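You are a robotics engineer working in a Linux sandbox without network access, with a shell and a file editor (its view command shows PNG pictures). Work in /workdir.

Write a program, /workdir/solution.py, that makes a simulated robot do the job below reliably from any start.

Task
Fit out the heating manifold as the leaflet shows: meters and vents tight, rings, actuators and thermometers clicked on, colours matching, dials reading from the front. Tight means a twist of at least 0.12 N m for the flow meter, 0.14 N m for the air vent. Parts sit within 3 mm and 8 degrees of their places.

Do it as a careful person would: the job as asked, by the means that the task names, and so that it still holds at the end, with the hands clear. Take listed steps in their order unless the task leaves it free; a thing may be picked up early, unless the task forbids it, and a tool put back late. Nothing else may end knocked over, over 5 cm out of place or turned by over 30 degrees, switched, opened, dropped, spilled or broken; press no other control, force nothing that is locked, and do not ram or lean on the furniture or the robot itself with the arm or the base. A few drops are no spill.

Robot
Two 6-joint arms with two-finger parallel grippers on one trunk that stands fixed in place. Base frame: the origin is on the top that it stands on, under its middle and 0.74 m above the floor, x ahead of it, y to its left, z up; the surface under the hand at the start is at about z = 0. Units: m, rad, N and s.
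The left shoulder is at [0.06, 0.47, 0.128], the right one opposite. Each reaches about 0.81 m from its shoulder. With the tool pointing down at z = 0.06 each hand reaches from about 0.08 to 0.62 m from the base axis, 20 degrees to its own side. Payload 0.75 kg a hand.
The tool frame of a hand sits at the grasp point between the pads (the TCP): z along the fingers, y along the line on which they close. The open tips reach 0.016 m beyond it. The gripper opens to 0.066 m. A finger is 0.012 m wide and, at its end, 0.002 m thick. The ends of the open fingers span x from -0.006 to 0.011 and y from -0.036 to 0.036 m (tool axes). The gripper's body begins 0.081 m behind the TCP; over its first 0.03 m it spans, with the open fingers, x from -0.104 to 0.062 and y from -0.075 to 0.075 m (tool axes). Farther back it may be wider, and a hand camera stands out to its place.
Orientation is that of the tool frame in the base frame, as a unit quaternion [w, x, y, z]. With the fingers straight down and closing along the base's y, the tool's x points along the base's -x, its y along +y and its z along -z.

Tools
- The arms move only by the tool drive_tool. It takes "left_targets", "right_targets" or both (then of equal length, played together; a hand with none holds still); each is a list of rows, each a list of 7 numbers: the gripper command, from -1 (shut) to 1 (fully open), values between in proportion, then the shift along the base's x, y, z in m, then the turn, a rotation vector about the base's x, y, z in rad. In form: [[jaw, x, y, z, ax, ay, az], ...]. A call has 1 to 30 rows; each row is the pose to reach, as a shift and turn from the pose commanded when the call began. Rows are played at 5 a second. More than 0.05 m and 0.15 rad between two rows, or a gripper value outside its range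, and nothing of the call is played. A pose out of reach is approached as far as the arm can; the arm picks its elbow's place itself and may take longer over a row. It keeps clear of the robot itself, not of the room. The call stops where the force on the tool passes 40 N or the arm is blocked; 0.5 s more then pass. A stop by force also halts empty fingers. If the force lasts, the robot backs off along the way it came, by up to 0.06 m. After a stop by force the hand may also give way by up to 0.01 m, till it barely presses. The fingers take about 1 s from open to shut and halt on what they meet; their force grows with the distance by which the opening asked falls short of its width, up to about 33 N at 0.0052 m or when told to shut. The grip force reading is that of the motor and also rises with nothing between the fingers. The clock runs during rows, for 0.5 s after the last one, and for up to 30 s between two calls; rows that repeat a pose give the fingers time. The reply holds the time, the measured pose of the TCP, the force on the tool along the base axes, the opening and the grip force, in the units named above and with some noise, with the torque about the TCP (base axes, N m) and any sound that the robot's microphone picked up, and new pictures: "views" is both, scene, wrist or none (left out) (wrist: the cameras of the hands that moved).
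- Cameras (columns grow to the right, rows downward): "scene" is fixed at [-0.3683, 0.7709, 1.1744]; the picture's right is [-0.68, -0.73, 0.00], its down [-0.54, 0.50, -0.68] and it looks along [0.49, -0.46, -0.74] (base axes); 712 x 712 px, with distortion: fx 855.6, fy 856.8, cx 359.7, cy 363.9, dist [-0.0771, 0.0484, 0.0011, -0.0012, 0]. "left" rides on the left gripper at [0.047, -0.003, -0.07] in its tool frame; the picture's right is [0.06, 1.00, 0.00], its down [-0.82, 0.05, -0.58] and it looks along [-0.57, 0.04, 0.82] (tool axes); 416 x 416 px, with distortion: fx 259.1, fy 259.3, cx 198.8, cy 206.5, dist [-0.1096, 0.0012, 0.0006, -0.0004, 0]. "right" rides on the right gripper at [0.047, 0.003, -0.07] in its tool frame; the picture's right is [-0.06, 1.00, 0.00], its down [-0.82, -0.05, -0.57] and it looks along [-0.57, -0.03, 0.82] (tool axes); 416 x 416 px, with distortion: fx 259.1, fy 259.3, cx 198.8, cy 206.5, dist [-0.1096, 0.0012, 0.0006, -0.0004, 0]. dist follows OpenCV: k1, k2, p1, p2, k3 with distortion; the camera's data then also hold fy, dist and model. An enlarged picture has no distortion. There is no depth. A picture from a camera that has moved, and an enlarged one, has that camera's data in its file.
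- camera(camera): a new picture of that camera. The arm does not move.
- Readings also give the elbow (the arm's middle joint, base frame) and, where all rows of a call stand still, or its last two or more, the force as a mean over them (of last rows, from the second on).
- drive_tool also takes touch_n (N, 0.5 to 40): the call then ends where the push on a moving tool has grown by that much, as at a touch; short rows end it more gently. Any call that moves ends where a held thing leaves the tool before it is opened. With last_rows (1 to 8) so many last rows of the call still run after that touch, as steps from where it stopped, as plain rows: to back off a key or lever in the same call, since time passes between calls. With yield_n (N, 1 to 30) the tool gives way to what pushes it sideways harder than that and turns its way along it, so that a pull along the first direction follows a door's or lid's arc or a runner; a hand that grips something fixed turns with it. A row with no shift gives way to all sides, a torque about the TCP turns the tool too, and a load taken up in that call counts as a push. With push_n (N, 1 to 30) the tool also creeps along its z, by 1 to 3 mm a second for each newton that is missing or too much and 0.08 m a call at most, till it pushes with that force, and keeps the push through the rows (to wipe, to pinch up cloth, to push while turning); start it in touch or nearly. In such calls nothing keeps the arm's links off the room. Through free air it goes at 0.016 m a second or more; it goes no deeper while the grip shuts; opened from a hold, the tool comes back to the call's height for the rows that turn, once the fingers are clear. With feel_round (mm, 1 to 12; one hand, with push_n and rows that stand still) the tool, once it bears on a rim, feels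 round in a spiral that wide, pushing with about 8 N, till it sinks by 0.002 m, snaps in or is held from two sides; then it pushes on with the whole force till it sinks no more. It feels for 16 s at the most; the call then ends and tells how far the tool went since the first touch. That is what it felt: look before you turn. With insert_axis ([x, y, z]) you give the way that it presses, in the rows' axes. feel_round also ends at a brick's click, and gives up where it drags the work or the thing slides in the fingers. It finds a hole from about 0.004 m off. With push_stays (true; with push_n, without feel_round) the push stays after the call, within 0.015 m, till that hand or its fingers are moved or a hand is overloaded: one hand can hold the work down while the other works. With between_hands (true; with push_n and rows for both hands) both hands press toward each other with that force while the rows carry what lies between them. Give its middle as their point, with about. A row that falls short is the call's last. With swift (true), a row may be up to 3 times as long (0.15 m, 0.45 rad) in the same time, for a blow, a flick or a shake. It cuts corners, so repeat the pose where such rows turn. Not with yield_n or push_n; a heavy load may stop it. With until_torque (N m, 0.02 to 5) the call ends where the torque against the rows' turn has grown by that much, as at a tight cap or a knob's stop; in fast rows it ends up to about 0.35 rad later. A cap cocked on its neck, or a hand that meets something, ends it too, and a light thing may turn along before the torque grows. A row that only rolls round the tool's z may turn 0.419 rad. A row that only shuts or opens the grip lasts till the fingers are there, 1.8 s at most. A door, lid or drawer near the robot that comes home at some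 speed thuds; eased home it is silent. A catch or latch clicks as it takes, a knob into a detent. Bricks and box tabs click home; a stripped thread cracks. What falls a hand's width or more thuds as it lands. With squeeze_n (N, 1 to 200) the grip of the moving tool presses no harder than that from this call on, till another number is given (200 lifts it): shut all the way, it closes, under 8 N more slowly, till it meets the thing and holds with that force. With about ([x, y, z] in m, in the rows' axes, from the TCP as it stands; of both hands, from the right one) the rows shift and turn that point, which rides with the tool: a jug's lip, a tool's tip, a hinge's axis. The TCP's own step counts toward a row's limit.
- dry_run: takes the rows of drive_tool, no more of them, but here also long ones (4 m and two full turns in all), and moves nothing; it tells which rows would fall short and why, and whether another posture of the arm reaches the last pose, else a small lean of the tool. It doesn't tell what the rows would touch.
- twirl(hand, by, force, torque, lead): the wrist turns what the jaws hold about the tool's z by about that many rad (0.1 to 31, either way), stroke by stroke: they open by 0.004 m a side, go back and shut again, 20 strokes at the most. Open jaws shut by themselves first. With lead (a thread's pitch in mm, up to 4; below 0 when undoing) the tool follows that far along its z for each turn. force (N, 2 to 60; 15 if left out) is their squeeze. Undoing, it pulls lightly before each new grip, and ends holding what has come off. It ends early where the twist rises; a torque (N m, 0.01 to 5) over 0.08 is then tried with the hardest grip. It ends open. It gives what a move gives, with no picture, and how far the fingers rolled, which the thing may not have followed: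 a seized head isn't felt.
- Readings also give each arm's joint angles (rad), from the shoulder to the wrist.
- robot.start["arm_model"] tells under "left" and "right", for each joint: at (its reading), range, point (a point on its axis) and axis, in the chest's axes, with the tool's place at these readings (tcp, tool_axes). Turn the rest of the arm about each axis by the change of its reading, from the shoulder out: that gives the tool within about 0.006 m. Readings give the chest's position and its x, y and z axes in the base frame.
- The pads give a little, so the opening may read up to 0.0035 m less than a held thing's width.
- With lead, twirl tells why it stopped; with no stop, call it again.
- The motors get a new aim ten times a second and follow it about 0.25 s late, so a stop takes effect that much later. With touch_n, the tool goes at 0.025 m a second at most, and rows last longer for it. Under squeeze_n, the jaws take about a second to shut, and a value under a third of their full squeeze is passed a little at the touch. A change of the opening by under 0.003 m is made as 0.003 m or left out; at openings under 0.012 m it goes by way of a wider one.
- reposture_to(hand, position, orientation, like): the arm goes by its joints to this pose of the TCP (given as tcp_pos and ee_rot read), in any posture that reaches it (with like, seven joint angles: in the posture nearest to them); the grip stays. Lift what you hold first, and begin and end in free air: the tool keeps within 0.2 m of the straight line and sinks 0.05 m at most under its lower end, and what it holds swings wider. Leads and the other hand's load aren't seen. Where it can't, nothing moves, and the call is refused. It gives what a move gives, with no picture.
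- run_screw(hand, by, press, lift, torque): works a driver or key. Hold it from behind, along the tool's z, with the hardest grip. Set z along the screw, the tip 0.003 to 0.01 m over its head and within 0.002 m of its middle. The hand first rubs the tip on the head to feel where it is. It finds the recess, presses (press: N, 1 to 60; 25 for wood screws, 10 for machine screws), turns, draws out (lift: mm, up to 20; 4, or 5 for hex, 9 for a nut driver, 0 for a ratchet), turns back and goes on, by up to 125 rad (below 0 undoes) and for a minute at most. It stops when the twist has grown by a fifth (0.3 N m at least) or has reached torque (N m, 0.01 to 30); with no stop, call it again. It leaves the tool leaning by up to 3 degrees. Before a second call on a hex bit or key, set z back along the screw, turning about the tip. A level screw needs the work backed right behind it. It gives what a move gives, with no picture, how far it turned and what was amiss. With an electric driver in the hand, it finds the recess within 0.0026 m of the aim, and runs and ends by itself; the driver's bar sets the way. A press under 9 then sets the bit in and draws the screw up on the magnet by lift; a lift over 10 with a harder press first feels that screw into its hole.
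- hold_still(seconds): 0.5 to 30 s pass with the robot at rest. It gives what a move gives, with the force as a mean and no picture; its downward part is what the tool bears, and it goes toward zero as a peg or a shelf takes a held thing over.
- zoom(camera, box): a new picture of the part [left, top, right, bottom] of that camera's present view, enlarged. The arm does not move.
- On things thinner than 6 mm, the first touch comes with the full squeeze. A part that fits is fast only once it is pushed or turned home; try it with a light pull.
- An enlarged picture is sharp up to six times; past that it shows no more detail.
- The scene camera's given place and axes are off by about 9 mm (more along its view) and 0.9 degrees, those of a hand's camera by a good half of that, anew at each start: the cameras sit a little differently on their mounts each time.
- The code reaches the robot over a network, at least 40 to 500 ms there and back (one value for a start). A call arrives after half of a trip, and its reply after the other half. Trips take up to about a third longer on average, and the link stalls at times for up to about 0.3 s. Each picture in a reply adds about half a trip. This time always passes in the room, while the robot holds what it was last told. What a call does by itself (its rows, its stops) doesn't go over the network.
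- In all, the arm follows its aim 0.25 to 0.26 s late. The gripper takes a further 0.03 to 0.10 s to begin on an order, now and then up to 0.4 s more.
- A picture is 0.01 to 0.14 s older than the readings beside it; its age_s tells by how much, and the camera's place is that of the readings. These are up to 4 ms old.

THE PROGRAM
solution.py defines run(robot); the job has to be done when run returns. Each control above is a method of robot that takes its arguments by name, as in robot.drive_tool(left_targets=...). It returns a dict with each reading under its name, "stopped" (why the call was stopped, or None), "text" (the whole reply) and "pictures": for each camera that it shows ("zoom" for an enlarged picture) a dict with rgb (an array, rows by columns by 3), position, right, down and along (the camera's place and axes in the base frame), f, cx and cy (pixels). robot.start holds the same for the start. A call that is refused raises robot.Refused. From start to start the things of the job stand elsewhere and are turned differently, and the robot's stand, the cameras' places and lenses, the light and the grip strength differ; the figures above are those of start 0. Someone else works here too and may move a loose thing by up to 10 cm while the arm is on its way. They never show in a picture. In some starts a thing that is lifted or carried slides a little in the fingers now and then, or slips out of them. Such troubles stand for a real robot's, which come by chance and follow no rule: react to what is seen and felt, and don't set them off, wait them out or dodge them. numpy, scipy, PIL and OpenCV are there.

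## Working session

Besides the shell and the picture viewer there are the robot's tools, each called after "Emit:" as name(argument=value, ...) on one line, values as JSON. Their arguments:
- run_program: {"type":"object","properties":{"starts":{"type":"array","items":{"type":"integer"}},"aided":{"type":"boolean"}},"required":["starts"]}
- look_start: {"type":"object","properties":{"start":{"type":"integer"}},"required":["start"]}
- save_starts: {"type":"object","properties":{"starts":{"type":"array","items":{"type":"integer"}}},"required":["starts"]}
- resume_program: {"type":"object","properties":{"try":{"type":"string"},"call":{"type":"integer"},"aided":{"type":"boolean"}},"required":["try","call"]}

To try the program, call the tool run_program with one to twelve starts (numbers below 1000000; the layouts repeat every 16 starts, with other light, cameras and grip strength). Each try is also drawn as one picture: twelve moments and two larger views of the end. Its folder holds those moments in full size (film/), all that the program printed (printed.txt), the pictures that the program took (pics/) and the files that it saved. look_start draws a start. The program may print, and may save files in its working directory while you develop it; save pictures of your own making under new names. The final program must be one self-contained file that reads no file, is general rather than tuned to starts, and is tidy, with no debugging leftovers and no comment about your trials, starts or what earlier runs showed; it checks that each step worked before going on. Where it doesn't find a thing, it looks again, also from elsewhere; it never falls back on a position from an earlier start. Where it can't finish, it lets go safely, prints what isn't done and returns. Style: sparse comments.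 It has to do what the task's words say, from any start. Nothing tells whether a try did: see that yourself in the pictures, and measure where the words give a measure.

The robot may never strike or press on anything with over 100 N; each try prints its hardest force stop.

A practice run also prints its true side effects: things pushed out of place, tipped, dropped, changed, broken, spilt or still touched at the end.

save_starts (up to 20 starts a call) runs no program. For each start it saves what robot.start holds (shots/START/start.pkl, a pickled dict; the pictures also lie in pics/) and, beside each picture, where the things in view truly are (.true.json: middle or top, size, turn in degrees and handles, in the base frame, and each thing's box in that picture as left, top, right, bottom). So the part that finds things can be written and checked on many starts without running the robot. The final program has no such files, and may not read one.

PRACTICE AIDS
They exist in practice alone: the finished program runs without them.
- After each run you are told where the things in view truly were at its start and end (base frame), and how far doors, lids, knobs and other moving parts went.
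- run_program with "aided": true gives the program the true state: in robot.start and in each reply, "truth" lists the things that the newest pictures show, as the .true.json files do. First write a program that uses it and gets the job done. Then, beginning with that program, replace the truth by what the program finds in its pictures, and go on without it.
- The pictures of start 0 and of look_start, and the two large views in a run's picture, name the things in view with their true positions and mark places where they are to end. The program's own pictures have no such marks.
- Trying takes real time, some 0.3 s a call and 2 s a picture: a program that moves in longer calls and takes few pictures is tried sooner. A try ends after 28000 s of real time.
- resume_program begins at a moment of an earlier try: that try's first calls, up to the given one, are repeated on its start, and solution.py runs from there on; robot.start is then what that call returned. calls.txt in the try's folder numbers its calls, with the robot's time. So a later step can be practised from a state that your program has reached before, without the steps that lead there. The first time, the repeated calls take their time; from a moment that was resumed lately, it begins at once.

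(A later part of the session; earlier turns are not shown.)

```bash
cd /workdir; cat src/e_world.py
```

```text
# ---------------------------------------------------------------- what is where

class Thing:
    def __init__(self, kind, pose):
        self.kind, self.pose = kind, pose
        self.range = np.inf
        self.site = None
        self.held = False
        self.dial_read = False

    @property
    def body(self):
        return self.kind.solids, self.pose

    @property
    def middle(self):
        return self.pose(EZ * self.kind.height / 2)

    @property
    def upright(self):
        return self.pose.axis[2] > 0.97

    @property
    def loose(self):
        return self.site is None and not self.held

    def overlaps(self, other):
        return norm(self.middle - other.middle) < 0.4 * (self.kind.width + other.kind.width)


class Site:
    """The place of a part; under is the site of the part that carries it."""

    def __init__(self, kind, name, manifold, x, y, under=None):
        self.kind, self.name, self.under = kind, f"{kind.name} {name}", under
        self.pose = manifold * Pose([x * MM, y * MM, kind.seat])
        self.thing = None
        self.clicked = self.done = False


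def locate(view, parts, others, starts, shift, turn):
    """The best fit and pose of some bodies that stand together on the table, from several starts."""
    results = []
    for x, y, yaw in starts:
        pose = Pose([x, y, 0], rot(EZ * yaw))
        for wide in (True, False):
            bodies = [(solids, pose * at) for solids, at in parts] + others
            play = freedom([shift, shift, 0], [0, 0, turn]) if wide else freedom(0.007, [0.012, 0.012, 0.03])
            fit = Fit(view, bodies, range(len(parts)), pose.p, play, 4 if wide else 3)
            fit.search((12, 8, 5), 3000) if wide else fit.search((4,), 400).refine()
            pose = fit.motion() * pose
        results.append((fit, pose))
    return max(results, key=lambda result: result[0].count * result[0].share)


def flat(view, pose):
    """The pose on the table that looks the same from this view."""
    return Pose(view.on_level(view.project(pose.p), 0), rot(EZ * pose.yaw))


def dial_angle(view, pose, others):
    """How far the top of a dial's scale is turned from the x axis of its pose, or None if it can't be read."""
    angles = np.radians(np.arange(-180, 180, 1.5))

    def bumps(degrees, width):
        return np.exp(-0.5 * (wrap(angles[:, None] - np.radians(degrees)) / np.radians(width)) ** 2).sum(1)

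    ticks, figures = bumps(range(-120, 121, 15), 2.2), bumps(range(-180, 180, 60), [11, 11, 11, 11, 11, 6])
    match, seen = 0, 0
    for radius, print_ in [(r, figures) for r in (8.5, 9.7, 10.9)] + [(r, ticks) for r in (14.2, 14.9, 15.6)]:
        points = pose(np.c_[radius * np.cos(angles), radius * np.sin(angles), 33.8 + 0 * angles] * MM)
        uv = view.project(points)
        clear = view.free(uv) & (cast(others, view.pose.p, view.rays(uv))[0] > norm(points[0] - view.pose.p))
        if clear.sum() < 20:
            return None
        ink = -view.sample(uv).max(1)
        ink = (ink - ink[clear].mean()) * clear
        print_ = np.fft.ifftshift(print_ - print_.mean())
        match += np.fft.irfft(np.fft.rfft(unit(ink)) * np.fft.rfft(unit(print_)).conj()) / 6
        seen += clear.mean() / 6
    best = match.argmax()
    rival = match[np.abs(wrap(angles - angles[best])) > 0.15].max()
    return angles[best] if seen > 0.6 and match[best] > max(0.3, 1.08 * rival) else None


class World:
    """The furniture and the parts, in a frame that is tied to the manifold as the scene camera first saw it."""

    def __init__(self):
        self.solids = manifold_solids()
        self.manifold = self.easel = self.tray = None
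        self.robot = []
        self.things, self.sites, self.present = [], [], []
        self.last_seen = {}

    def furniture(self):
        pieces = [(self.solids, self.manifold), (EASEL, self.easel), (TRAY, self.tray)]
        return [piece for piece in pieces if piece[1] is not None]

    def bodies(self, but=()):
        return self.furniture() + [thing.body for thing in self.things if thing not in but]

    def loose(self, kind):
        return [thing for thing in self.things if thing.kind is kind and thing.loose]

    def missing(self, kind):
        return max(kind.count - sum(thing.kind is kind for thing in self.things), 0)

    def lose(self, thing):
        self.things.remove(thing)
        self.last_seen[thing.kind] = thing.middle
        if thing.site:
            thing.site.thing, thing.site.clicked, thing.site.done = None, False, False

    # ---- furniture

    def find_furniture(self, view):
        dark = ndimage.binary_opening(view.rgb.max(2) < 0.55 * np.median(view.rgb.max(2)), iterations=5)
        view.blocked = ndimage.binary_dilation(dark, iterations=3)
        fit, pose = locate(view, [(self.solids, Pose())], [],
                           [(0.3, y, 0) for y in (-0.2, -0.08, 0.04, 0.16, 0.28)], 0.06, 0.2)
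        if fit.count < 250 or fit.share < 0.5:
            return False
        self.manifold, self.easel = flat(view, pose), None
        view.pose = self.manifold * pose.inv() * view.pose
        starts = [(*self.manifold([0.16, y, 0])[:2], self.manifold.yaw + turn)
                  for y in (-0.08, 0, 0.08) for turn in (-0.25, 0, 0.25)]
        fit, pose = locate(view, [(EASEL, Pose())], self.furniture(), starts, 0.05, 0.12)
        if fit.count < 50:
            return False
        self.easel = flat(view, pose)
        self.find_tray(view)
        return True

    def find_tray(self, view):
        stock = [THERMOMETERS["blue"], THERMOMETERS["red"], VENT, VENT] + [METER] * 4
        parts = [(TRAY, Pose())] + [(kind.solids, Pose(slot + EZ * (TRAY_TOP - kind.stem)))
                                    for kind, slot in zip(stock, SLOTS)]
        starts = [(x, y, yaw) for x in (0.27, 0.41) for y in (0.22, 0.33, 0.44, 0.55, 0.66) for yaw in (-0.3, 0.3)
                  if view.free(view.project([x, y, TRAY_TOP]))]
        if starts:
            fit, pose = locate(view, parts, self.furniture(), starts, 0.04, 0.2)
            if fit.count > 150 and fit.share > 0.6:
                self.tray = flat(view, pose)

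    def refit(self, view, hand, index, doubt):
        """The pose of a piece of furniture, corrected by a picture if it shows enough of it."""
        pose = self.furniture()[index][1]
        fit = Fit(view, self.bodies() + hand, [index], pose.p, freedom([doubt, doubt, 0], [0, 0, 6 * doubt]), 4)
        fit.search((7, 4), 600).refine()
        return fit.motion() * pose if fit.count > 60 and fit.share > 0.6 else pose

    def read_labels(self, views):
        """The colour of each station's label."""
        misfit = np.zeros((len(STATIONS), len(ROOMS)))
        for view in views:
            for row, y in zip(misfit, STATIONS):
                spots = [(x, y + dy, 4.2) for x in (-92, -89, -82, -79) for dy in range(-20, 21, 4)]
                patch = Patch(view, [(self.solids, self.manifold)], view.project(self.manifold(np.array(spots) * MM)))
                row += patch.misfit[patch.seen][:, [STUFF.index(colour) for colour in ROOMS]].sum(0)
        rooms = [ROOMS[k] for k in linear_sum_assignment(misfit)[1]]
        self.solids = manifold_solids(rooms)
        return rooms

    def lay_out(self, rooms):
        """The sites in the leaflet's order."""
        def site(kind, name, x, y, under=None):
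            self.sites.append(Site(kind, name, self.manifold, x, y, under))
            return self.sites[-1]

        stations = list(zip(rooms, STATIONS))
        meters = [(room, y, site(METER, "for " + room, ROW, y)) for room, y in stations[::-1]]
        site(VENT, "on the supply bar", ROW, VENT_Y)
        site(VENT, "on the return bar", -ROW, VENT_Y)
        for room, y, meter in meters:
            site(COLLAR, "for " + room, ROW, y, meter)
        rings = [(room, y, site(RING, "for " + room, -ROW, y)) for room, y in stations]
        for room, y, ring in rings:
            site(ACTUATORS[room], "on its valve", -ROW, y, ring)
        site(THERMOMETERS["red"], "on the supply bar", ROW, WELL_Y)
        site(THERMOMETERS["blue"], "on the return bar", -ROW, WELL_Y)

    def levels(self, p):
        """The heights on which a thing may rest over this point."""
        x, y, _ = self.manifold.inv()(p) / MM
        if self.tray and TRAY[0].distance(self.tray.inv()([[p[0], p[1], 0.01]]))[0] < 0:
            return [TRAY_TOP]
        if EASEL_BULK[0].distance(self.easel.inv()([[p[0], p[1], 0.002]]))[0] < 0:
            return []
        if -97.5 < x < 77.5 and -180 < y < 210:
            return [4 * MM] + [58 * MM] * bool(abs(x) < 65)
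        return [0.0]

    # ---- parts

    def judge(self, view, others, thing):
        """The pose of a resting thing that fits the picture, near to the one that it has; else None."""
        kind, middle, pose = thing.kind, thing.middle, thing.pose
        patch = patch_around(view, others, middle, kind.radius + 0.004)
        for play in (freedom([0.004, 0.004, 0.0004], [0, 0, 0 if abs(pose.axis[2]) > 0.999 else 0.15]),
                     freedom(0.004, 0.15)):
            fit = Fit(view, [(kind.solids, pose)] + others, [0], middle, play, 2.5)
            pose = fit.search((7, 4), 500).refine((4, 2.5, 1.5)).motion() * pose
            _, gain, in_sight = patch.gain((kind.solids, pose))
            if fit.count >= 18 and fit.share > 0.6 and gain > 1.4 and in_sight > 0.6:
                return pose
            if gain < 0.6 or norm(middle - view.pose.p) > 0.2:
                break
        return None

    def survey(self, view, hand):
        """Drops the loose things that are gone, measures those seen better than before, and adds the new ones."""
        if self.tray is None:
            self.find_tray(view)
        elif view.inside(view.project(self.tray.p), 40) and norm(view.pose.p - self.tray.p) < SIGHT:
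            self.tray = self.refit(view, hand, 2, 0.003)
        doubted, guesses, self.present = [], [], []
        for thing in list(self.things):
            distance = norm(thing.middle - view.pose.p)
            if thing.loose and distance < min(SIGHT, 2.5 * thing.range) and in_view(view, thing.middle):
                patch = patch_around(view, self.bodies([thing]) + hand, thing.middle, thing.kind.radius)
                total, gain, in_sight = patch.gain(thing.body)
                if in_sight > 0.7 and gain < -0.7:
                    self.lose(thing)
                elif in_sight > 0.6 and (distance < 0.85 * thing.range or gain < 1.2):
                    doubted.append(thing)
                    guesses.append((1.1 * total, Thing(thing.kind, thing.pose)))
        guesses += self.guesses(view, self.bodies(doubted) + hand)
        for _, guess in sorted(guesses, key=lambda guess: -guess[0] * (1.3 if guess[1].upright else 1)):
            replaced = [thing for thing in self.things if guess.overlaps(thing)]
            if all(thing in doubted for thing in replaced):
                pose = self.judge(view, self.bodies(replaced) + hand, guess)
                if pose is not None:
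                    thing = self.replace(replaced, guess.kind, pose)
                    thing.range = norm(thing.middle - view.pose.p)
                    doubted = [other for other in doubted if other not in replaced]
                    self.present.append(thing)
        for thing in self.present:
            if thing.kind.dial and thing.upright and thing.range < 0.2:
                self.read_dial(view, thing, hand)

    def replace(self, things, kind, pose):
        """Puts a thing in the place of some others; one of its kind among them is taken to be the same."""
        thing = next((thing for thing in things if thing.kind is kind), Thing(kind, pose))
        thing.pose = Pose(pose.p, rot(swing(thing.pose.axis, pose.axis)) @ thing.pose.R)
        self.things = [other for other in self.things if other not in things] + [thing]
        return thing

    def check_site(self, view, site, hand):
        """Whether the site's thing is there; measures how high it stands."""
        thing, kind = site.thing, site.kind
        others = self.bodies([thing]) + hand
        pose = Pose([*site.pose.p[:2], thing.pose.p[2]], thing.pose.R)
        fit = Fit(view, [(kind.solids, pose)] + others, [0], pose.p, freedom([0.0004, 0.0004, 0.003], [0.01, 0.01, 0]), 2.5)
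        pose = fit.search((4,), 300).refine().motion() * pose
        gain = patch_around(view, others, thing.middle, kind.radius).gain((kind.solids, pose))[1]
        if fit.count >= 15 and fit.share > 0.5 and norm((pose.p - site.pose.p)[:2]) < 0.002:
            thing.pose = Pose([*site.pose.p[:2], pose.p[2]], thing.pose.R)
            return True
        return site.clicked and gain > 0

    def read_dial(self, view, thing, hand):
        angle = dial_angle(view, thing.pose, self.bodies([thing]) + hand)
        if angle is not None:
            thing.pose, thing.dial_read = thing.pose * Pose(R=rot(EZ * angle)), True
        return angle

    def guesses(self, view, bodies):
        """Things that would account for patches of colour that the bodies do not explain, each with its score."""
        kinds = [kind for kind in KINDS if self.missing(kind) or self.loose(kind)]
        grid = np.stack(np.meshgrid(*(np.arange(0, n, 2) for n in view.size)), -1)
        whole = Patch(view, bodies, grid.reshape(-1, 2), 4)
        shape = grid.shape[:2]
        expected = whole.stuff.reshape(shape)
        usual = np.min([np.where(ndimage.binary_dilation(expected == stuff, iterations=2).ravel(),
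                                 whole.misfit[:, stuff], np.inf) for stuff in np.unique(expected)], 0)
        floor = view.on_level(grid, 0.02).reshape(-1, 3)
        leaflet = ndimage.binary_dilation(whole.owner.reshape(shape) == 1, iterations=3).ravel()
        near = (np.linalg.norm(floor - view.pose.p, axis=1) < SIGHT) & ~leaflet
        guesses = []
        for kind in kinds:
            marked = near & (whole.misfit[:, kind.stuff] < np.minimum(usual - 1, 0))
            labels, count = ndimage.label(ndimage.binary_closing(marked.reshape(shape), iterations=2))
            sizes = np.bincount(labels.ravel() * marked, minlength=count + 1)
            for label in np.argsort(-sizes[1:])[:8] + 1:
                if sizes[label] < 7:
                    break
                uv = grid.reshape(-1, 2)[(labels.ravel() == label) & marked].mean(0)
                across = kind.width * view.f[0] / 2 / norm(view.on_level(uv, 0.03) - view.pose.p)
                if 0.06 * across ** 2 < sizes[label] < 4 * across ** 2:
                    guesses += self.postures(view, bodies, kind, uv)
        stands = [Thing(site.kind, Pose([*site.pose.p[:2], site.kind.entered])) for site in self.sites
                  if site.thing is None and site.kind in self.last_seen and (site.under is None or site.under.done)]
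        stands += [Thing(kind, self.tray * Pose(slot + EZ * (TRAY_TOP - kind.stem)))
                   for kind in kinds if kind.stem and self.tray for slot in SLOTS]
        for thing in stands:
            if self.missing(thing.kind) and in_view(view, thing.middle) and norm(thing.middle - view.pose.p) < SIGHT:
                total, gain, _ = whole.gain(thing.body)
                guesses += [(1.2 * total, thing)] * bool(gain > 0.5)
        return guesses

    def postures(self, view, bodies, kind, uv):
        """The likeliest ways in which a thing rests whose mark shows at this pixel."""
        patch = patch_around(view, bodies, view.on_level(uv, 0.03), 1.6 * kind.radius, 44)
        guesses = []
        for level in (0.0, TRAY_TOP) + (4 * MM, 58 * MM) * (kind in self.last_seen):
            for tilt in kind.tilts:
                options = []
                for yaw in np.arange(16) * np.pi / 8 if 0.1 < tilt < 3 else [0]:
                    R = rot(EZ * yaw) @ rot(EY * tilt)
                    z = kind.resting(R, level) - kind.stem * (tilt == 0 and level == TRAY_TOP)
                    mark = view.on_level(uv, z + R[2, 2] * kind.mark)
                    thing = Thing(kind, Pose(mark - R[:, 2] * kind.mark, R))
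                    if level not in self.levels(thing.middle):
                        continue
                    shown = patch.rays[cast([thing.body], patch.eye, patch.rays)[1] == kind.stuff]
                    if len(shown):
                        thing.pose.p += mark - view.on_level(view.project(patch.eye + shown.mean(0)), mark[2])
                        total, gain, in_sight = patch.gain(thing.body)
                        options += [(total, thing)] * bool(gain > 0.7 and in_sight > 0.6)
                guesses += sorted(options, key=lambda option: -option[0])[:1]
        return guesses


SIGHT = 0.42


def in_view(view, point):
    off = point - view.pose.p
    return off @ view.pose.axis > 0.6 * norm(off) and view.inside(view.project(point), 8)
```

```bash
cd /workdir; cat src/f_plan.py
```

```text
# ---------------------------------------------------------------- planning

YAWS = np.arange(24) * np.pi / 12
TILTS = (0, 0.2, -0.2, 0.45, -0.45, 0.7, -0.7, 0.87)
PLAY = 12 * MM
MARGINS = np.interp(hand_skin(0)[:, 2], [-0.081, TIP], [0.02, 0.005])
NOWHERE = (np.inf, None)


def cheapest(options):
    return min(options, key=lambda option: option[0], default=NOWHERE)


def slant(hold):
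    """The angle between the fingers and the axis of what they hold; 0 for a grip from its top."""
    return float(np.arctan2(hold.axis[0], -hold.axis[2]))


class Room:
    """The obstacles of one moment, without the thing that is being handled."""

    def __init__(self, world, but=None):
        bodies = [(EASEL_BULK if solids is EASEL else solids, pose) for solids, pose in world.bodies([but])] + world.robot
        self.solids = [(solid, pose.inv()) for solids, pose in bodies for solid in solids]
        corners = [pose(solid.corners) for solids, pose in bodies for solid in solids]
        self.low, self.high = (np.array([limit(c, 0) for c in corners]) for limit in (np.min, np.max))

    def shares(self, points, margins):
        """For the table and each obstacle near by, the smallest share of a margin that the points leave."""
        margins = np.broadcast_to(margins, len(points))
        shares = [np.min(points[:, 2] / margins)]
        low, high = points.min(0) - margins.max(), points.max(0) + margins.max()
        for k in np.flatnonzero(np.all((self.low < high) & (self.high > low), 1)):
            solid, inverse = self.solids[k]
            near = points[:, 2] - margins < self.high[k, 2]
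            if near.any():
                shares.append(np.min(solid.distance(inverse(points[near])) / margins[near]))
        return np.minimum(shares, 1)

    def space(self, points):
        return np.min([solid.distance(inverse(points)) for solid, inverse in self.solids], 0)

    def cost(self, arm, tool, opening):
        """How awkward a pose of the hand is; infinite if it is out of reach or collides."""
        q, slack = arm.joints_for(tool, 0)
        if slack < 0.006 or not arm.allows(q):
            return np.inf
        shares = self.shares(tool(hand_skin(opening)), MARGINS)
        if shares.min() < 0.15:
            return np.inf
        return (3 * np.sum((1 - shares) ** 2) + 3 * (1 + tool.axis[2]) + 0.06 * q[5] ** 2 + 0.2 * q[3] ** 2
                + 20 * max(0.025 - slack, 0) + 2 * max(0.6 - q[4], 0))


def grasps(thing):
    """Poses of the hand that take a thing across its diameter."""
    kind, pose = thing.kind, thing.pose
    for yaw, tilt in itertools.product(YAWS, TILTS):
        tool = hand_pose(pose(EZ * (kind.grip + 5 * MM)), yaw, tilt)
        across = tool.R[:, 1]
        if abs(across @ pose.axis) < 0.135:
            tool = tool.moved(0, swing(across, across - (across @ pose.axis) * pose.axis))
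            angle = abs(slant(tool.inv() * pose))
            tool.p -= tool.R @ (2.5 * MM, 0, TIP - (5 + 3 * np.sin(angle)) * MM)
            if angle < 1.2:
                lowest = (pose.inv() * tool)([(-1.5 * MM, 0, TIP), (8.7 * MM, 0, TIP)])[:, 2].min()
                tool.p += pose.axis * max(kind.grip - lowest, 0)
            yield tool


class Plan:
    """Finds the next move that brings a thing nearer to a site: onto it, upright within reach, or onto its side."""

    def __init__(self, world, arms, thing, site, mishaps):
        self.whim = np.random.default_rng(mishaps).uniform(0, 0.4 * mishaps, 1000)
        self.arms, self.thing, self.kind, self.site = arms, thing, thing.kind, site
        self.room = Room(world, thing)
        self.middle = world.manifold.p
        self.opening = self.kind.width + PLAY
        self.known = {}

    def remembered(self, method, arm, hold):
        yaw = round(heading(hold.inv().R[:, 1]) / 0.1) if self.kind.dial else 0
        key = method.__name__, arm.name, round(slant(hold) / 0.05), yaw
            self.known[key] = method(arm, hold)

    def turned(self, hold, tilt):
        """The orientations in which a held thing can be let go with its axis at this tilt."""
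        carried = Pose(R=DOWN) * hold
        turn = swing(carried.axis, [np.copysign(np.sin(tilt), carried.axis[0]), 0, np.cos(tilt)])
        return [rot(EZ * yaw) @ rot(turn) @ carried.R for yaw in YAWS] if norm(turn) < 1.15 else []

    def onto_site(self, arm, hold):
        """Cost and pose of the hand where it lets go of the thing on its site."""
        kind, p = self.kind, self.site.pose.p
        if abs(slant(hold)) > (0.8 if kind.dial else 0.3):
            return NOWHERE
        options = []
        for R in [self.site.pose.R] if kind.dial else self.turned(hold, 0):
            tool = Pose([*p[:2], kind.entered if kind.threaded else kind.seat], R) * hold.inv()
            if arm.reaches(Pose([*p[:2], kind.rim + 3 * MM], R) * hold.inv(), 0.003):
                blind = 1 + tool.R[:, 0] @ unit((self.middle - p) * (1, 1, 0))
                options.append((self.room.cost(arm, tool, self.opening) + 0.25 * blind, tool))
        return cheapest(options)

    def spots(self, arms):
        """Free places on the table that suit these arms, the best first."""
        grid = np.stack(np.meshgrid(np.arange(0.1, 0.5, 0.02), np.arange(-0.66, 0.66, 0.02), 0), -1).reshape(-1, 3)
        space = np.minimum(self.room.space(grid + 0.002 * EZ), self.room.space(grid + 0.05 * EZ)) - self.kind.radius
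        cost = np.linalg.norm(grid - self.thing.pose.p * (1, 1, 0), axis=1) - 30 * np.minimum(space, 0.06)
        for arm in arms:
            reach = np.linalg.norm((grid - arm.shoulder)[:, :2], axis=1)
            cost += 12 * np.maximum(np.abs(reach - 0.36) - 0.08, 0) + 100 * (reach > 0.58)
        cost[space < 0.008] = np.inf
        spots = []
        while len(spots) < 4 and cost.min() < 50:
            spots.append(grid[cost.argmin()])
            cost[np.linalg.norm(grid - spots[-1], axis=1) < 0.035] = np.inf
        return spots

    def onward(self, spot, R):
        """The cost of going on to the site from an upright stand."""
        key = tuple(spot), round(heading(R[:, 0]) / 0.1) if self.kind.dial else 0
            self.known[key] = self.best(Thing(self.kind, Pose(spot, R)), self.onto_site)[0]

    def onto_table(self, arm, hold):
        finisher = min(self.arms, key=lambda arm: norm(arm.shoulder - self.site.pose.p))
        stands = self.turned(hold, 0) if self.kind.tilts[0] == 0 else []
        for base, arms in ((10, {arm, finisher}), (20, {arm})):
            for spot in self.spots(arms):
                cost, tool = cheapest((self.room.cost(arm, Pose(spot, R) * hold.inv(), self.opening),
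                                       Pose(spot, R) * hold.inv()) for R in stands)
                if cost < np.inf and (base > 10 or self.onward(spot, np.eye(3)) < np.inf):
                    return base + cost, tool
        options = []
        for spot, R in itertools.product(self.spots({arm}), self.turned(hold, self.kind.side)):
            tool = Pose(spot + EZ * self.kind.resting(R), R) * hold.inv()
            averted = abs(wrap(heading(R[:, 2]) - heading(arm.shoulder - spot)))
            options.append((30 + 3 * averted + self.room.cost(arm, tool, self.opening), tool))
        return cheapest(options)

    def best(self, thing, destination):
        """Cost, arm and grasp with which a thing gets to a destination most easily."""
        options = []
        for arm in self.arms:
            if norm((thing.middle - arm.shoulder)[:2]) < 0.72:
                options += [(self.room.cost(arm, tool, self.opening) + whim, arm, tool)
                            for tool, whim in zip(grasps(thing), self.whim)]
        best = np.inf, None, None
        for cost, arm, tool in sorted(options, key=lambda option: option[0]):
            if cost + (10 if destination == self.onto_table else 0) >= best[0]:
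                break
            cost += self.remembered(destination, arm, tool.inv() * thing.pose)[0]
            best = min(best, (cost, arm, tool), key=lambda option: option[0])
        return best


def rolls(world, arm, site):
    """The widest range of the last joint through which an arm can turn the thing on a site."""
    room, kind = Room(world, site.thing), site.kind
    p = site.pose.p + EZ * (kind.grip + 2 * MM + TIP)
    angles = np.linspace(2.7, -2.7, 19)
    free = [room.cost(arm, hand_pose(p, heading(p - arm.shoulder) + angle), kind.width + 8 * MM) < np.inf
            for angle in angles]
    runs, count = ndimage.label(free)
    return max((angles[runs == k + 1] for k in range(count)), key=len, default=[])


def route(world, arm, goal, opening, margin=0.022):
    """Corners of a way to the goal that is no higher and no nearer to the shoulder than it has to be."""
    room, start = Room(world, arm.held), arm.pose
    outline = hand_skin(opening)
    if arm.held:
        outline = np.r_[outline, arm.hold(arm.held.kind.corners)]

    def raised(pose, height, reach=1.0):
        out = (pose.p - arm.shoulder) * (1, 1, 0)
        return pose.moved(EZ * max(height - pose(outline)[:, 2].min(), 0) - unit(out) * max(norm(out) - reach, 0))

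    best = 0.1, None
    heights = [0.0] * (norm((goal.p - start.p)[:2]) < 0.03) + [0.08, 0.11, 0.15, 0.19, 0.23]
    for height, reach in itertools.product(heights, (1.0, 0.4, 0.3)):
        corners = [raised(start, height), raised(start, height, reach), raised(goal, height, reach), raised(goal, height)]
        way = arm.way(corners[1:], arm.joints_for(arm.within_reach(corners[0]))[0], 0.025)
        share = 1.0
        for q in way[np.argsort(-np.abs(np.arange(len(way)) - len(way) / 2))]:
            share = min(share, room.shares(arm.true_pose(q)(outline), margin).min())
            if share <= best[0]:
                break
        if share > best[0]:
            best = share + 0.05, corners + [goal]
        if best[0] >= 1:
            break
    if best[1] is None:
        raise Mishap("no free way")
    return best[1]


def lookout(world, arms, active, points, weights):
    """The arm and pose that show most of the weighted points, and the share of each weight that is left then."""
    options = []
    for arm, reach, azimuth, turn in itertools.product(arms, (0.2, 0.3, 0.4, 0.5), np.arange(-5, 6) * 0.33,
                                                       (0, 0.9, -0.9, 1.8, -1.8)):
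        tool = hand_pose(arm.shoulder * (1, 1, 0) + rot(EZ * azimuth) @ (reach, 0, 0.175), azimuth + turn, -0.2)
        local = (tool * arm.true_mount).inv()(points)
        distance = np.linalg.norm(local, axis=1)
        seen = np.all(np.abs(local[:, :2]) < 0.7 * local[:, 2:], 1) * np.clip((SIGHT - 0.02 - distance) / 0.08, 0, 1)
        effort = 1 + 0.15 * (arm is not active) + 0.3 * norm(tool.p - arm.pose.p) + 0.02 * abs(turn)
        options.append((seen * np.where(local[:, 1] < 0, 1, 0.5) @ weights / effort, effort, arm, tool, seen))
    room, best, tried = Room(world), (0, None, None, None), 0
    for _, effort, arm, tool, seen in sorted(options, key=lambda option: -option[0]):
        if arm.reaches(tool) and room.shares(tool(hand_skin(OPEN)), 0.03).min() > 0.99:
            eye = tool(arm.true_mount.p)
            distance = np.linalg.norm(points - eye, axis=1)
            fingers = [(FINGERS[side], tool * Pose(side * EY * OPEN / 2)) for side in (-1, 1)]
            clear = cast(world.bodies() + world.robot + fingers, eye, (points - eye) / distance[:, None])[0] > distance
            left = 1 - seen * np.where(clear, 0.93, 0.4)
            best = max(best, (seen * clear @ weights / effort, arm, tool, left), key=lambda option: option[0])
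            tried += 1
            if tried == 14:
                break
    return best[1:]
```

```bash
cd /workdir; cat src/g_job.py
```

```text
# ---------------------------------------------------------------- the job

# Yaw of the hand against its arm, tilt, and distance of the pictures by which an arm is calibrated.
STUDIES = [(0, 0, 0.34), (0.7, -0.1, 0.3), (1.3, -0.35, 0.28), (0, 0.3, 0.36), (-0.7, -0.2, 0.28),
           (-1.3, -0.35, 0.28), (0, -0.3, 0.26)]
TIGHT = 0.21
# Sideways offsets of the tries at a hole.
TRIES = np.array([(0, 0), (0, 0), (1, 0), (-1, 0), (0, 1), (0, -1)]) * 1.2 * MM


class Job:
    def __init__(self, robot):
        self.robot = robot
        self.arms = [Arm(robot, name) for name in ("left", "right")]
        self.active = None
        self.world = World()

    def run(self):
        try:
            self.prepare()
        except (Mishap, self.robot.Refused) as trouble:
            print("Nothing is fitted:", trouble)
            return
        for site in self.world.sites:
            if site.under is None or site.under.done:
                self.fit(site)
            if all(other.done for other in self.world.sites if other.kind is site.kind):
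                self.world.things = [thing for thing in self.world.things if thing.kind is not site.kind or thing.site]
        self.finish()

    def finish(self):
        self.attempt(self.park, self.active) or self.attempt(self.park, self.active)
        for site in self.world.sites:
            if not site.done:
                print("Not done:", site.name)

    def attempt(self, step, *arguments):
        try:
            step(*arguments)
            return True
        except (Mishap, self.robot.Refused) as trouble:
            print("Trying again after:", trouble)
        try:
            self.recover(self.active)
        except (Mishap, self.robot.Refused) as trouble:
            print("Could not draw back:", trouble)
        return False

    def recover(self, arm):
        arm.bear(arm.pose)
        if arm.held and not self.grips(arm, arm.held.kind):
            arm.held.pose = arm.pose * arm.hold
            self.world.lose(arm.held)
            arm.held = None
        if not arm.held and arm.jaw < -0.99 and arm.width > 0.004:
            arm.grip(arm.width + PLAY)
        arm.follow([arm.pose.moved(EZ * np.clip(0.17 - arm.pose.p[2], 0.005, 0.05))], 0.01)
        arm.anchor()

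    # ---- getting about and looking

    def travel(self, arm, goal, opening=None):
        if self.active not in (None, arm):
            self.park(self.active)
        self.active = arm
        arm.follow(route(self.world, arm, goal, max(arm.width, opening or 0)), jaw=opening)

    def rest_pose(self, arm, azimuth=0.85):
        azimuth *= np.sign(arm.shoulder[1])
        return hand_pose(arm.shoulder * (1, 1, 0) + rot(EZ * azimuth) @ (0.27, 0, 0.25), azimuth)

    def park(self, arm):
        self.travel(arm, self.rest_pose(arm))

    def look(self, arm, site=None):
        view = arm.look()
        if arm.held:
            arm.held.pose = arm.pose * arm.hold
        arm.sight(view, self.world.bodies() + arm.fingers(), [0], focus=site and site.pose.p + EZ * 0.015)
        if arm.held:
            self.check_hold(arm, view)
        self.world.survey(view, arm.fingers())
        return view

    def prepare(self):
        world = self.world
        for arm in self.arms:
            arm.anchor()
            azimuth = heading(arm.pose.p - arm.shoulder) * np.sign(arm.shoulder[1])
            arm.follow([self.rest_pose(arm, azimuth), self.rest_pose(arm)], jaw=OPEN)
        for azimuth in (1.5, 0.2, None):
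            if world.find_furniture(View(self.robot.camera(camera="scene")["pictures"]["scene"])):
                break
            if azimuth is None:
                raise Mishap("the manifold or its leaflet was not found")
            for arm in self.arms:
                arm.follow([self.rest_pose(arm, azimuth)])
        views = [(view, arm) for arm in self.arms[::-1] for view in self.study(arm)]
        world.robot = [(TRUNK, Pose(np.mean([arm.shoulder - arm.chain.shoulder for arm in self.arms], 0) * (1, 1, 0)))]
        world.robot += [(ARM_BASE, Pose(arm.shoulder * (1, 1, 0))) for arm in self.arms]
        world.lay_out(world.read_labels([view for view, _ in views]))
        for view, arm in views:
            hand = arm.fingers(arm.true_pose(view.q))
            world.easel = world.refit(view, hand, 1, 0.007)
            world.survey(view, hand)
        self.search(KINDS)

    def study(self, arm):
        """Calibrates an arm by pictures of its fingers and of the manifold."""
        world, room = self.world, Room(self.world)
        for aside in (0.06, 0.0, 0.12):
            target = world.manifold([-0.02, aside * np.sign(arm.shoulder[1]), 0.04])
            views = []
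            arm.forget()
            for turn, tilt, distance in STUDIES:
                pose = hand_pose(target, heading(target - arm.shoulder) + turn, tilt)
                pose.p -= pose.R @ arm.mount([0, -0.25 * distance, distance])
                pose.p[2] = max(pose.p[2], 0.18)
                margin = 0.03 if views else 0.07
                while norm((pose.p - arm.shoulder)[:2]) > 0.28 and not (
                        arm.reaches(pose, 0.02) and room.shares(pose(hand_skin(OPEN)), margin).min() > 0.99):
                    pose.p -= 0.01 * unit((pose.p - arm.shoulder) * (1, 1, 0))
                self.travel(arm, pose, OPEN)
                view = arm.look()
                if len(views) < 2:
                    arm.sight(view, arm.fingers(Pose()), [0, 1], on_hand=True)
                if arm.sight(view, world.furniture() + arm.fingers(), [0]):
                    views.append(view)
            if len(views) >= 5:
                for view in views:
                    view.pose = arm.camera_model(view.q)[0]
                return views
        raise Mishap(f"the {arm.name} hand's camera does not make out the manifold")

    def search(self, kinds):
        """Looks from one place after another until no thing of these kinds is missing."""
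        world = self.world
        grid = np.stack(np.meshgrid(np.arange(-0.02, 0.66, 0.025), np.arange(-0.85, 0.9, 0.025), 0), -1).reshape(-1, 3)
        points = np.array([p + EZ * (level + 0.012) for p in grid for level in world.levels(p)])
        weights = np.exp(-np.sum(((points - world.manifold.p) / (0.3, 0.55, 1)) ** 2, 1))
        for kind in kinds:
            if kind in world.last_seen and world.missing(kind):
                weights += 20 * np.exp(-np.sum((points - world.last_seen[kind])[:, :2] ** 2, 1) / 0.11 ** 2)
        for _ in range(36):
            if not any(world.missing(kind) for kind in kinds):
                return
            arm, tool, left = lookout(world, self.arms, self.active, points, weights)
            weights *= left
            if self.attempt(self.travel, arm, tool, OPEN):
                self.look(arm)

    # ---- one part

    def fit(self, site):
        mishaps = 0
        for _ in range(30):
            step = self.deliver if self.active.held else self.fasten if site.thing else self.fetch
            mishaps += not self.attempt(step, site, mishaps)
            if site.done or mishaps > 7:
                break
        for _ in range(3):
            if self.active.held:
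                self.attempt(self.deliver, site, mishaps, True)

    def grips(self, arm, kind):
        return arm.jaw < -0.99 and -0.005 < arm.width - kind.width < 0.003

    def hover(self, tool, thing):
        top = thing.pose(thing.kind.corners)[:, 2].max()
        return tool.moved(EZ * max(top + 0.014 - tool(hand_skin(0))[:, 2].min(), 0.025))

    def choose(self, site, mishaps):
        things = sorted(self.world.loose(site.kind), key=lambda thing: (not thing.upright, norm(thing.middle - site.pose.p)))
        plans = [Plan(self.world, self.arms, thing, site, mishaps) for thing in things]
        for direct in (True, False):
            for plan in plans:
                _, arm, grasp = plan.best(plan.thing, plan.onto_site if direct else plan.onto_table)
                if arm:
                    return plan.thing, arm, grasp
        for thing in things:
            self.world.lose(thing)
        raise Mishap(f"no {site.kind.name} can be taken")

    def fetch(self, site, mishaps):
        world, kind = self.world, site.kind
        if world.missing(kind):
            self.search([kind])
        for thing in world.loose(kind):
            if thing.upright and norm((thing.pose.p - site.pose.p)[:2]) < 0.003 and thing.pose.p[2] < kind.entered + 0.002:
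                site.thing, thing.site = thing, site
                return
        thing, arm, grasp = self.choose(site, mishaps)
        before, thing.range = thing.pose, np.inf
        self.travel(arm, self.hover(grasp, thing), kind.width + 2 * PLAY)
        self.look(arm)
        if thing not in world.present:
            if thing in world.things:
                world.lose(thing)
            raise Mishap(f"the {kind.name} is not where it was seen")
        if kind.dial and thing.upright and not thing.dial_read:
            raise Mishap("the dial could not be read")
        change = thing.pose.minus(before)
        if norm(change[:3]) > 0.01 or norm(change[3:]) > 0.3:
            return
        grasp = Pose(thing.pose.p, rot(swing(before.axis, thing.pose.axis)) @ before.R) * before.inv() * grasp
        if Room(world, thing).cost(arm, grasp, kind.width + PLAY) == np.inf:
            return
        arm.follow([self.hover(grasp, thing).moved(-0.008 * EZ), grasp.moved(0.006 * EZ)], 0.015, jaw=kind.width + PLAY)
        arm.settle(grasp.moved(0.005 * EZ), 0.002)
        arm.follow([grasp], 0.004)
        arm.settle(grasp, 0.0011)
        arm.grip(0)
        if not self.grips(arm, kind):
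            raise Mishap(f"the fingers did not close on the {kind.name}")
        arm.held, arm.hold, thing.held = thing, arm.pose.inv() * thing.pose, True
        arm.hold.p -= EY * arm.hold(EZ * kind.grip)[1]
        arm.follow([arm.pose.moved(EZ * (kind.stem + 0.012))], 0.01)

    def check_hold(self, arm, view):
        """Measures how the thing lies in the fingers; it may have slid."""
        thing, tool = arm.held, arm.pose
        thing.pose = tool * arm.hold
        bodies, pivot = [thing.body] + self.world.bodies([thing]) + arm.fingers(), tool(EZ * 0.01)
        snug = Fit(view, bodies, [0], pivot, freedom([0.0015, 0.0015, 0.0002], 0, thing.pose.R), 2.5).refine()
        slid = Fit(view, bodies, [0], pivot, freedom([0.004, 0.001, 0.004], [0.02, 0.12, 0], tool.R), 2.5)
        slid.search((7, 4), 800).refine()
        differs = (slid.motion() * thing.pose).minus(snug.motion() * thing.pose)
        fit = slid if slid.count > 1.3 * snug.count and (abs(differs[2]) > 0.002 or norm(differs[3:]) > 0.05) else snug
        if fit.count < 15 or fit.share < 0.4:
            return
        thing.pose = fit.motion() * thing.pose
        if thing.kind.dial:
            self.world.read_dial(view, thing, arm.fingers())
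        arm.hold = tool.inv() * thing.pose

    def deliver(self, site, mishaps, set_aside=False):
        arm = self.active
        thing, kind, hold = arm.held, arm.held.kind, arm.hold
        plan = Plan(self.world, self.arms, thing, site, mishaps)
        cost, tool = NOWHERE if set_aside else plan.onto_site(arm, hold)
        direct = cost < np.inf
        if not direct:
            cost, tool = plan.onto_table(arm, hold)
            if cost == np.inf:
                raise Mishap(f"there is no room to set the {kind.name} down")
        goal = tool * hold
        above = Pose([*goal.p[:2], kind.rim if direct else goal.p[2]], goal.R).moved(EZ * 0.016)
        self.travel(arm, above * hold.inv())
        self.look(arm, site if direct else None)
        if not self.grips(arm, kind):
            raise Mishap(f"the {kind.name} has left the fingers")
        change = arm.hold.minus(hold)
        if norm(change[:3]) > 0.005 or norm(change[3:]) > 0.12:
            return
        if direct:
            self.insert(arm, site, goal)
        else:
            self.set_down(arm, goal)

    def align(self, arm, pose, tolerance):
        """Brings the origin of the held thing to a pose just short of where it will touch."""
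        tool = pose * arm.hold.inv()
        arm.follow([tool], 0.008)
        arm.settle(tool, tolerance, arm.hold.p)

    def let_go(self, arm, pose):
        thing = arm.held
        arm.bear(arm.pose)
        arm.grip(thing.kind.width + PLAY)
        thing.pose, thing.held, thing.range, arm.held = pose, False, np.inf, None
        return thing

    def set_down(self, arm, goal):
        self.align(arm, goal.moved(EZ * 0.003), 0.0015)
        arm.follow([goal.moved(EZ * -0.001) * arm.hold.inv()], 0.003, bearing=True)
        arm.bear(goal * arm.hold.inv(), 2)
        rests = arm.pose * arm.hold
        thing = self.let_go(arm, Pose([*rests.p[:2], goal.p[2]], goal.R))
        arm.follow([self.hover(arm.pose, thing)], 0.012)
        self.look(arm)

    def insert(self, arm, site, goal):
        kind = site.kind

        def tool_at(z):
            return Pose([*(goal.p[:2] + offset), z], goal.R) * arm.hold.inv()

        def height():
            return (arm.pose * arm.hold).p[2]

        arm.sounds, first = "", max(kind.entered, kind.rim - 0.009)
        for offset in TRIES:
            self.align(arm, tool_at(kind.rim + 0.003) * arm.hold, 0.0009)
            arm.follow([tool_at(first)], 0.003, bearing=True)
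            arm.bear(tool_at(first), 3)
            if height() < (kind.rim + first) / 2:
                break
            arm.bear(arm.pose)
            arm.follow([arm.pose.moved(EZ * 0.007)], 0.008)
        else:
            raise Mishap(f"the {kind.name} caught on the rim")
        if kind.entered < first:
            arm.follow([tool_at(kind.entered)], 0.006, bearing=True)
            arm.bear(tool_at(kind.entered), 4)
            if height() > kind.entered + 0.004:
                raise Mishap(f"the {kind.name} stuck on its way")
        if kind.press:
            self.press(arm, (12, 22, 30))
        site.thing = self.let_go(arm, Pose([*goal.p[:2], height()], goal.R))
        site.thing.site, site.clicked = site, "snap" in arm.sounds
        arm.follow([self.hover(arm.pose, site.thing)], 0.012)
        self.inspect(arm, site)

    def press(self, arm, forces):
        pose = arm.pose.moved(EZ * -0.002)
        for force in forces:
            if "snap" not in arm.sounds:
                arm.bear(Pose([*pose.p[:2], min(pose.p[2], arm.pose.p[2] - 0.002)], pose.R), force)

    def inspect(self, arm, site):
        """Checks that the site's thing is there, and measures how high it stands."""
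        view = self.look(arm, site)
        if not self.world.check_site(view, site, arm.fingers()):
            self.world.lose(site.thing)
            self.world.survey(view, arm.fingers())
            raise Mishap(f"the {site.name} is not in its place")

    def fasten(self, site, mishaps):
        kind = site.kind
        if kind.threaded:
            self.screw(site)
        elif kind.press and not site.clicked:
            self.press_on_top(site, mishaps)
        if site.thing.pose.p[2] > kind.seat + 0.0025 and not site.clicked:
            site.thing.site = site.thing = None
            raise Mishap(f"the {site.name} stands too high")
        site.done = True

    def press_on_top(self, site, mishaps):
        kind, thing = site.kind, site.thing
        room = Room(self.world, thing)
        options = []
        for arm, yaw, tilt in itertools.product(self.arms, YAWS, (0, 0.2, -0.2)):
            tool = hand_pose(thing.pose(EZ * kind.top), yaw, tilt)
            tool.p -= tool.R @ (3.6 * MM - 5 * MM * np.sign(tilt), 0, TIP)
            options.append((room.cost(arm, tool, kind.press) + 3 * abs(tilt) + (arm is not self.active), arm, tool))
        cost, arm, tool = cheapest(options)
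        if cost == np.inf:
            raise Mishap(f"the {site.name} cannot be reached")
        self.travel(arm, tool.moved(EZ * 0.018), kind.press)
        self.look(arm, site)
        arm.sounds = ""
        arm.follow([tool.moved(EZ * 0.003)], 0.008)
        arm.settle(tool.moved(EZ * 0.0025), 0.0008)
        arm.follow([tool.moved(EZ * -0.001)], 0.003, bearing=True)
        self.press(arm, (15, 28, 34, 39, 44))
        site.clicked = "snap" in arm.sounds
        arm.bear(arm.pose)
        arm.follow([tool.moved(EZ * 0.02)], 0.01)
        arm.grip(kind.width + PLAY)
        self.inspect(arm, site)
        if not site.clicked and (mishaps < 2 or thing.pose.p[2] > kind.seat + 0.001):
            raise Mishap(f"the {site.name} did not click")

    def screw(self, site):
        kind, thing = site.kind, site.thing
        angles, arm = max(((rolls(self.world, arm, site), arm) for arm in self.arms),
                          key=lambda option: len(option[0]) - 20 * norm(option[1].shoulder - site.pose.p))
        if len(angles) < 4:
            raise Mishap(f"the {site.name} cannot be turned")
        opening = kind.width + 9 * MM

        def grasp():
            p = np.r_[site.pose.p[:2], max(thing.pose.p[2], kind.seat) + kind.grip + 2 * MM + TIP]
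            return hand_pose(p, heading(p - arm.shoulder) + angles[0])

        self.travel(arm, self.hover(grasp(), thing), opening)
        stroke, idle, twists = angles[0] - angles[-1], [0.12], [0.0]
        for _ in range(int(60 / stroke)):
            self.inspect(arm, site)
            arm.follow([grasp()], 0.012)
            arm.settle(grasp(), 0.0011)
            arm.grip(0)
            if not self.grips(arm, kind):
                raise Mishap(f"the fingers did not close on the {site.name}")
            arm.bear(arm.pose.moved(EZ * -0.001), 3)
            rolled = 0
            while rolled < stroke - 0.2 and twists[-1] < TIGHT:
                by = 0.12 if max(twists[-3:]) > 0.06 else 0.41
                reading = arm.roll(by)
                twists.append(reading - np.median(idle))
                idle += [reading] * bool(twists[-1] < 0.06)
                rolled += by
            arm.bear(arm.pose)
            arm.grip(opening)
            if twists[-1] >= TIGHT:
                arm.follow([self.hover(arm.pose, thing)], 0.012)
                return self.inspect(arm, site)
            arm.roll(-rolled)
        raise Mishap(f"the {site.name} does not get tight")


def run(robot):
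    Job(robot).run()
```

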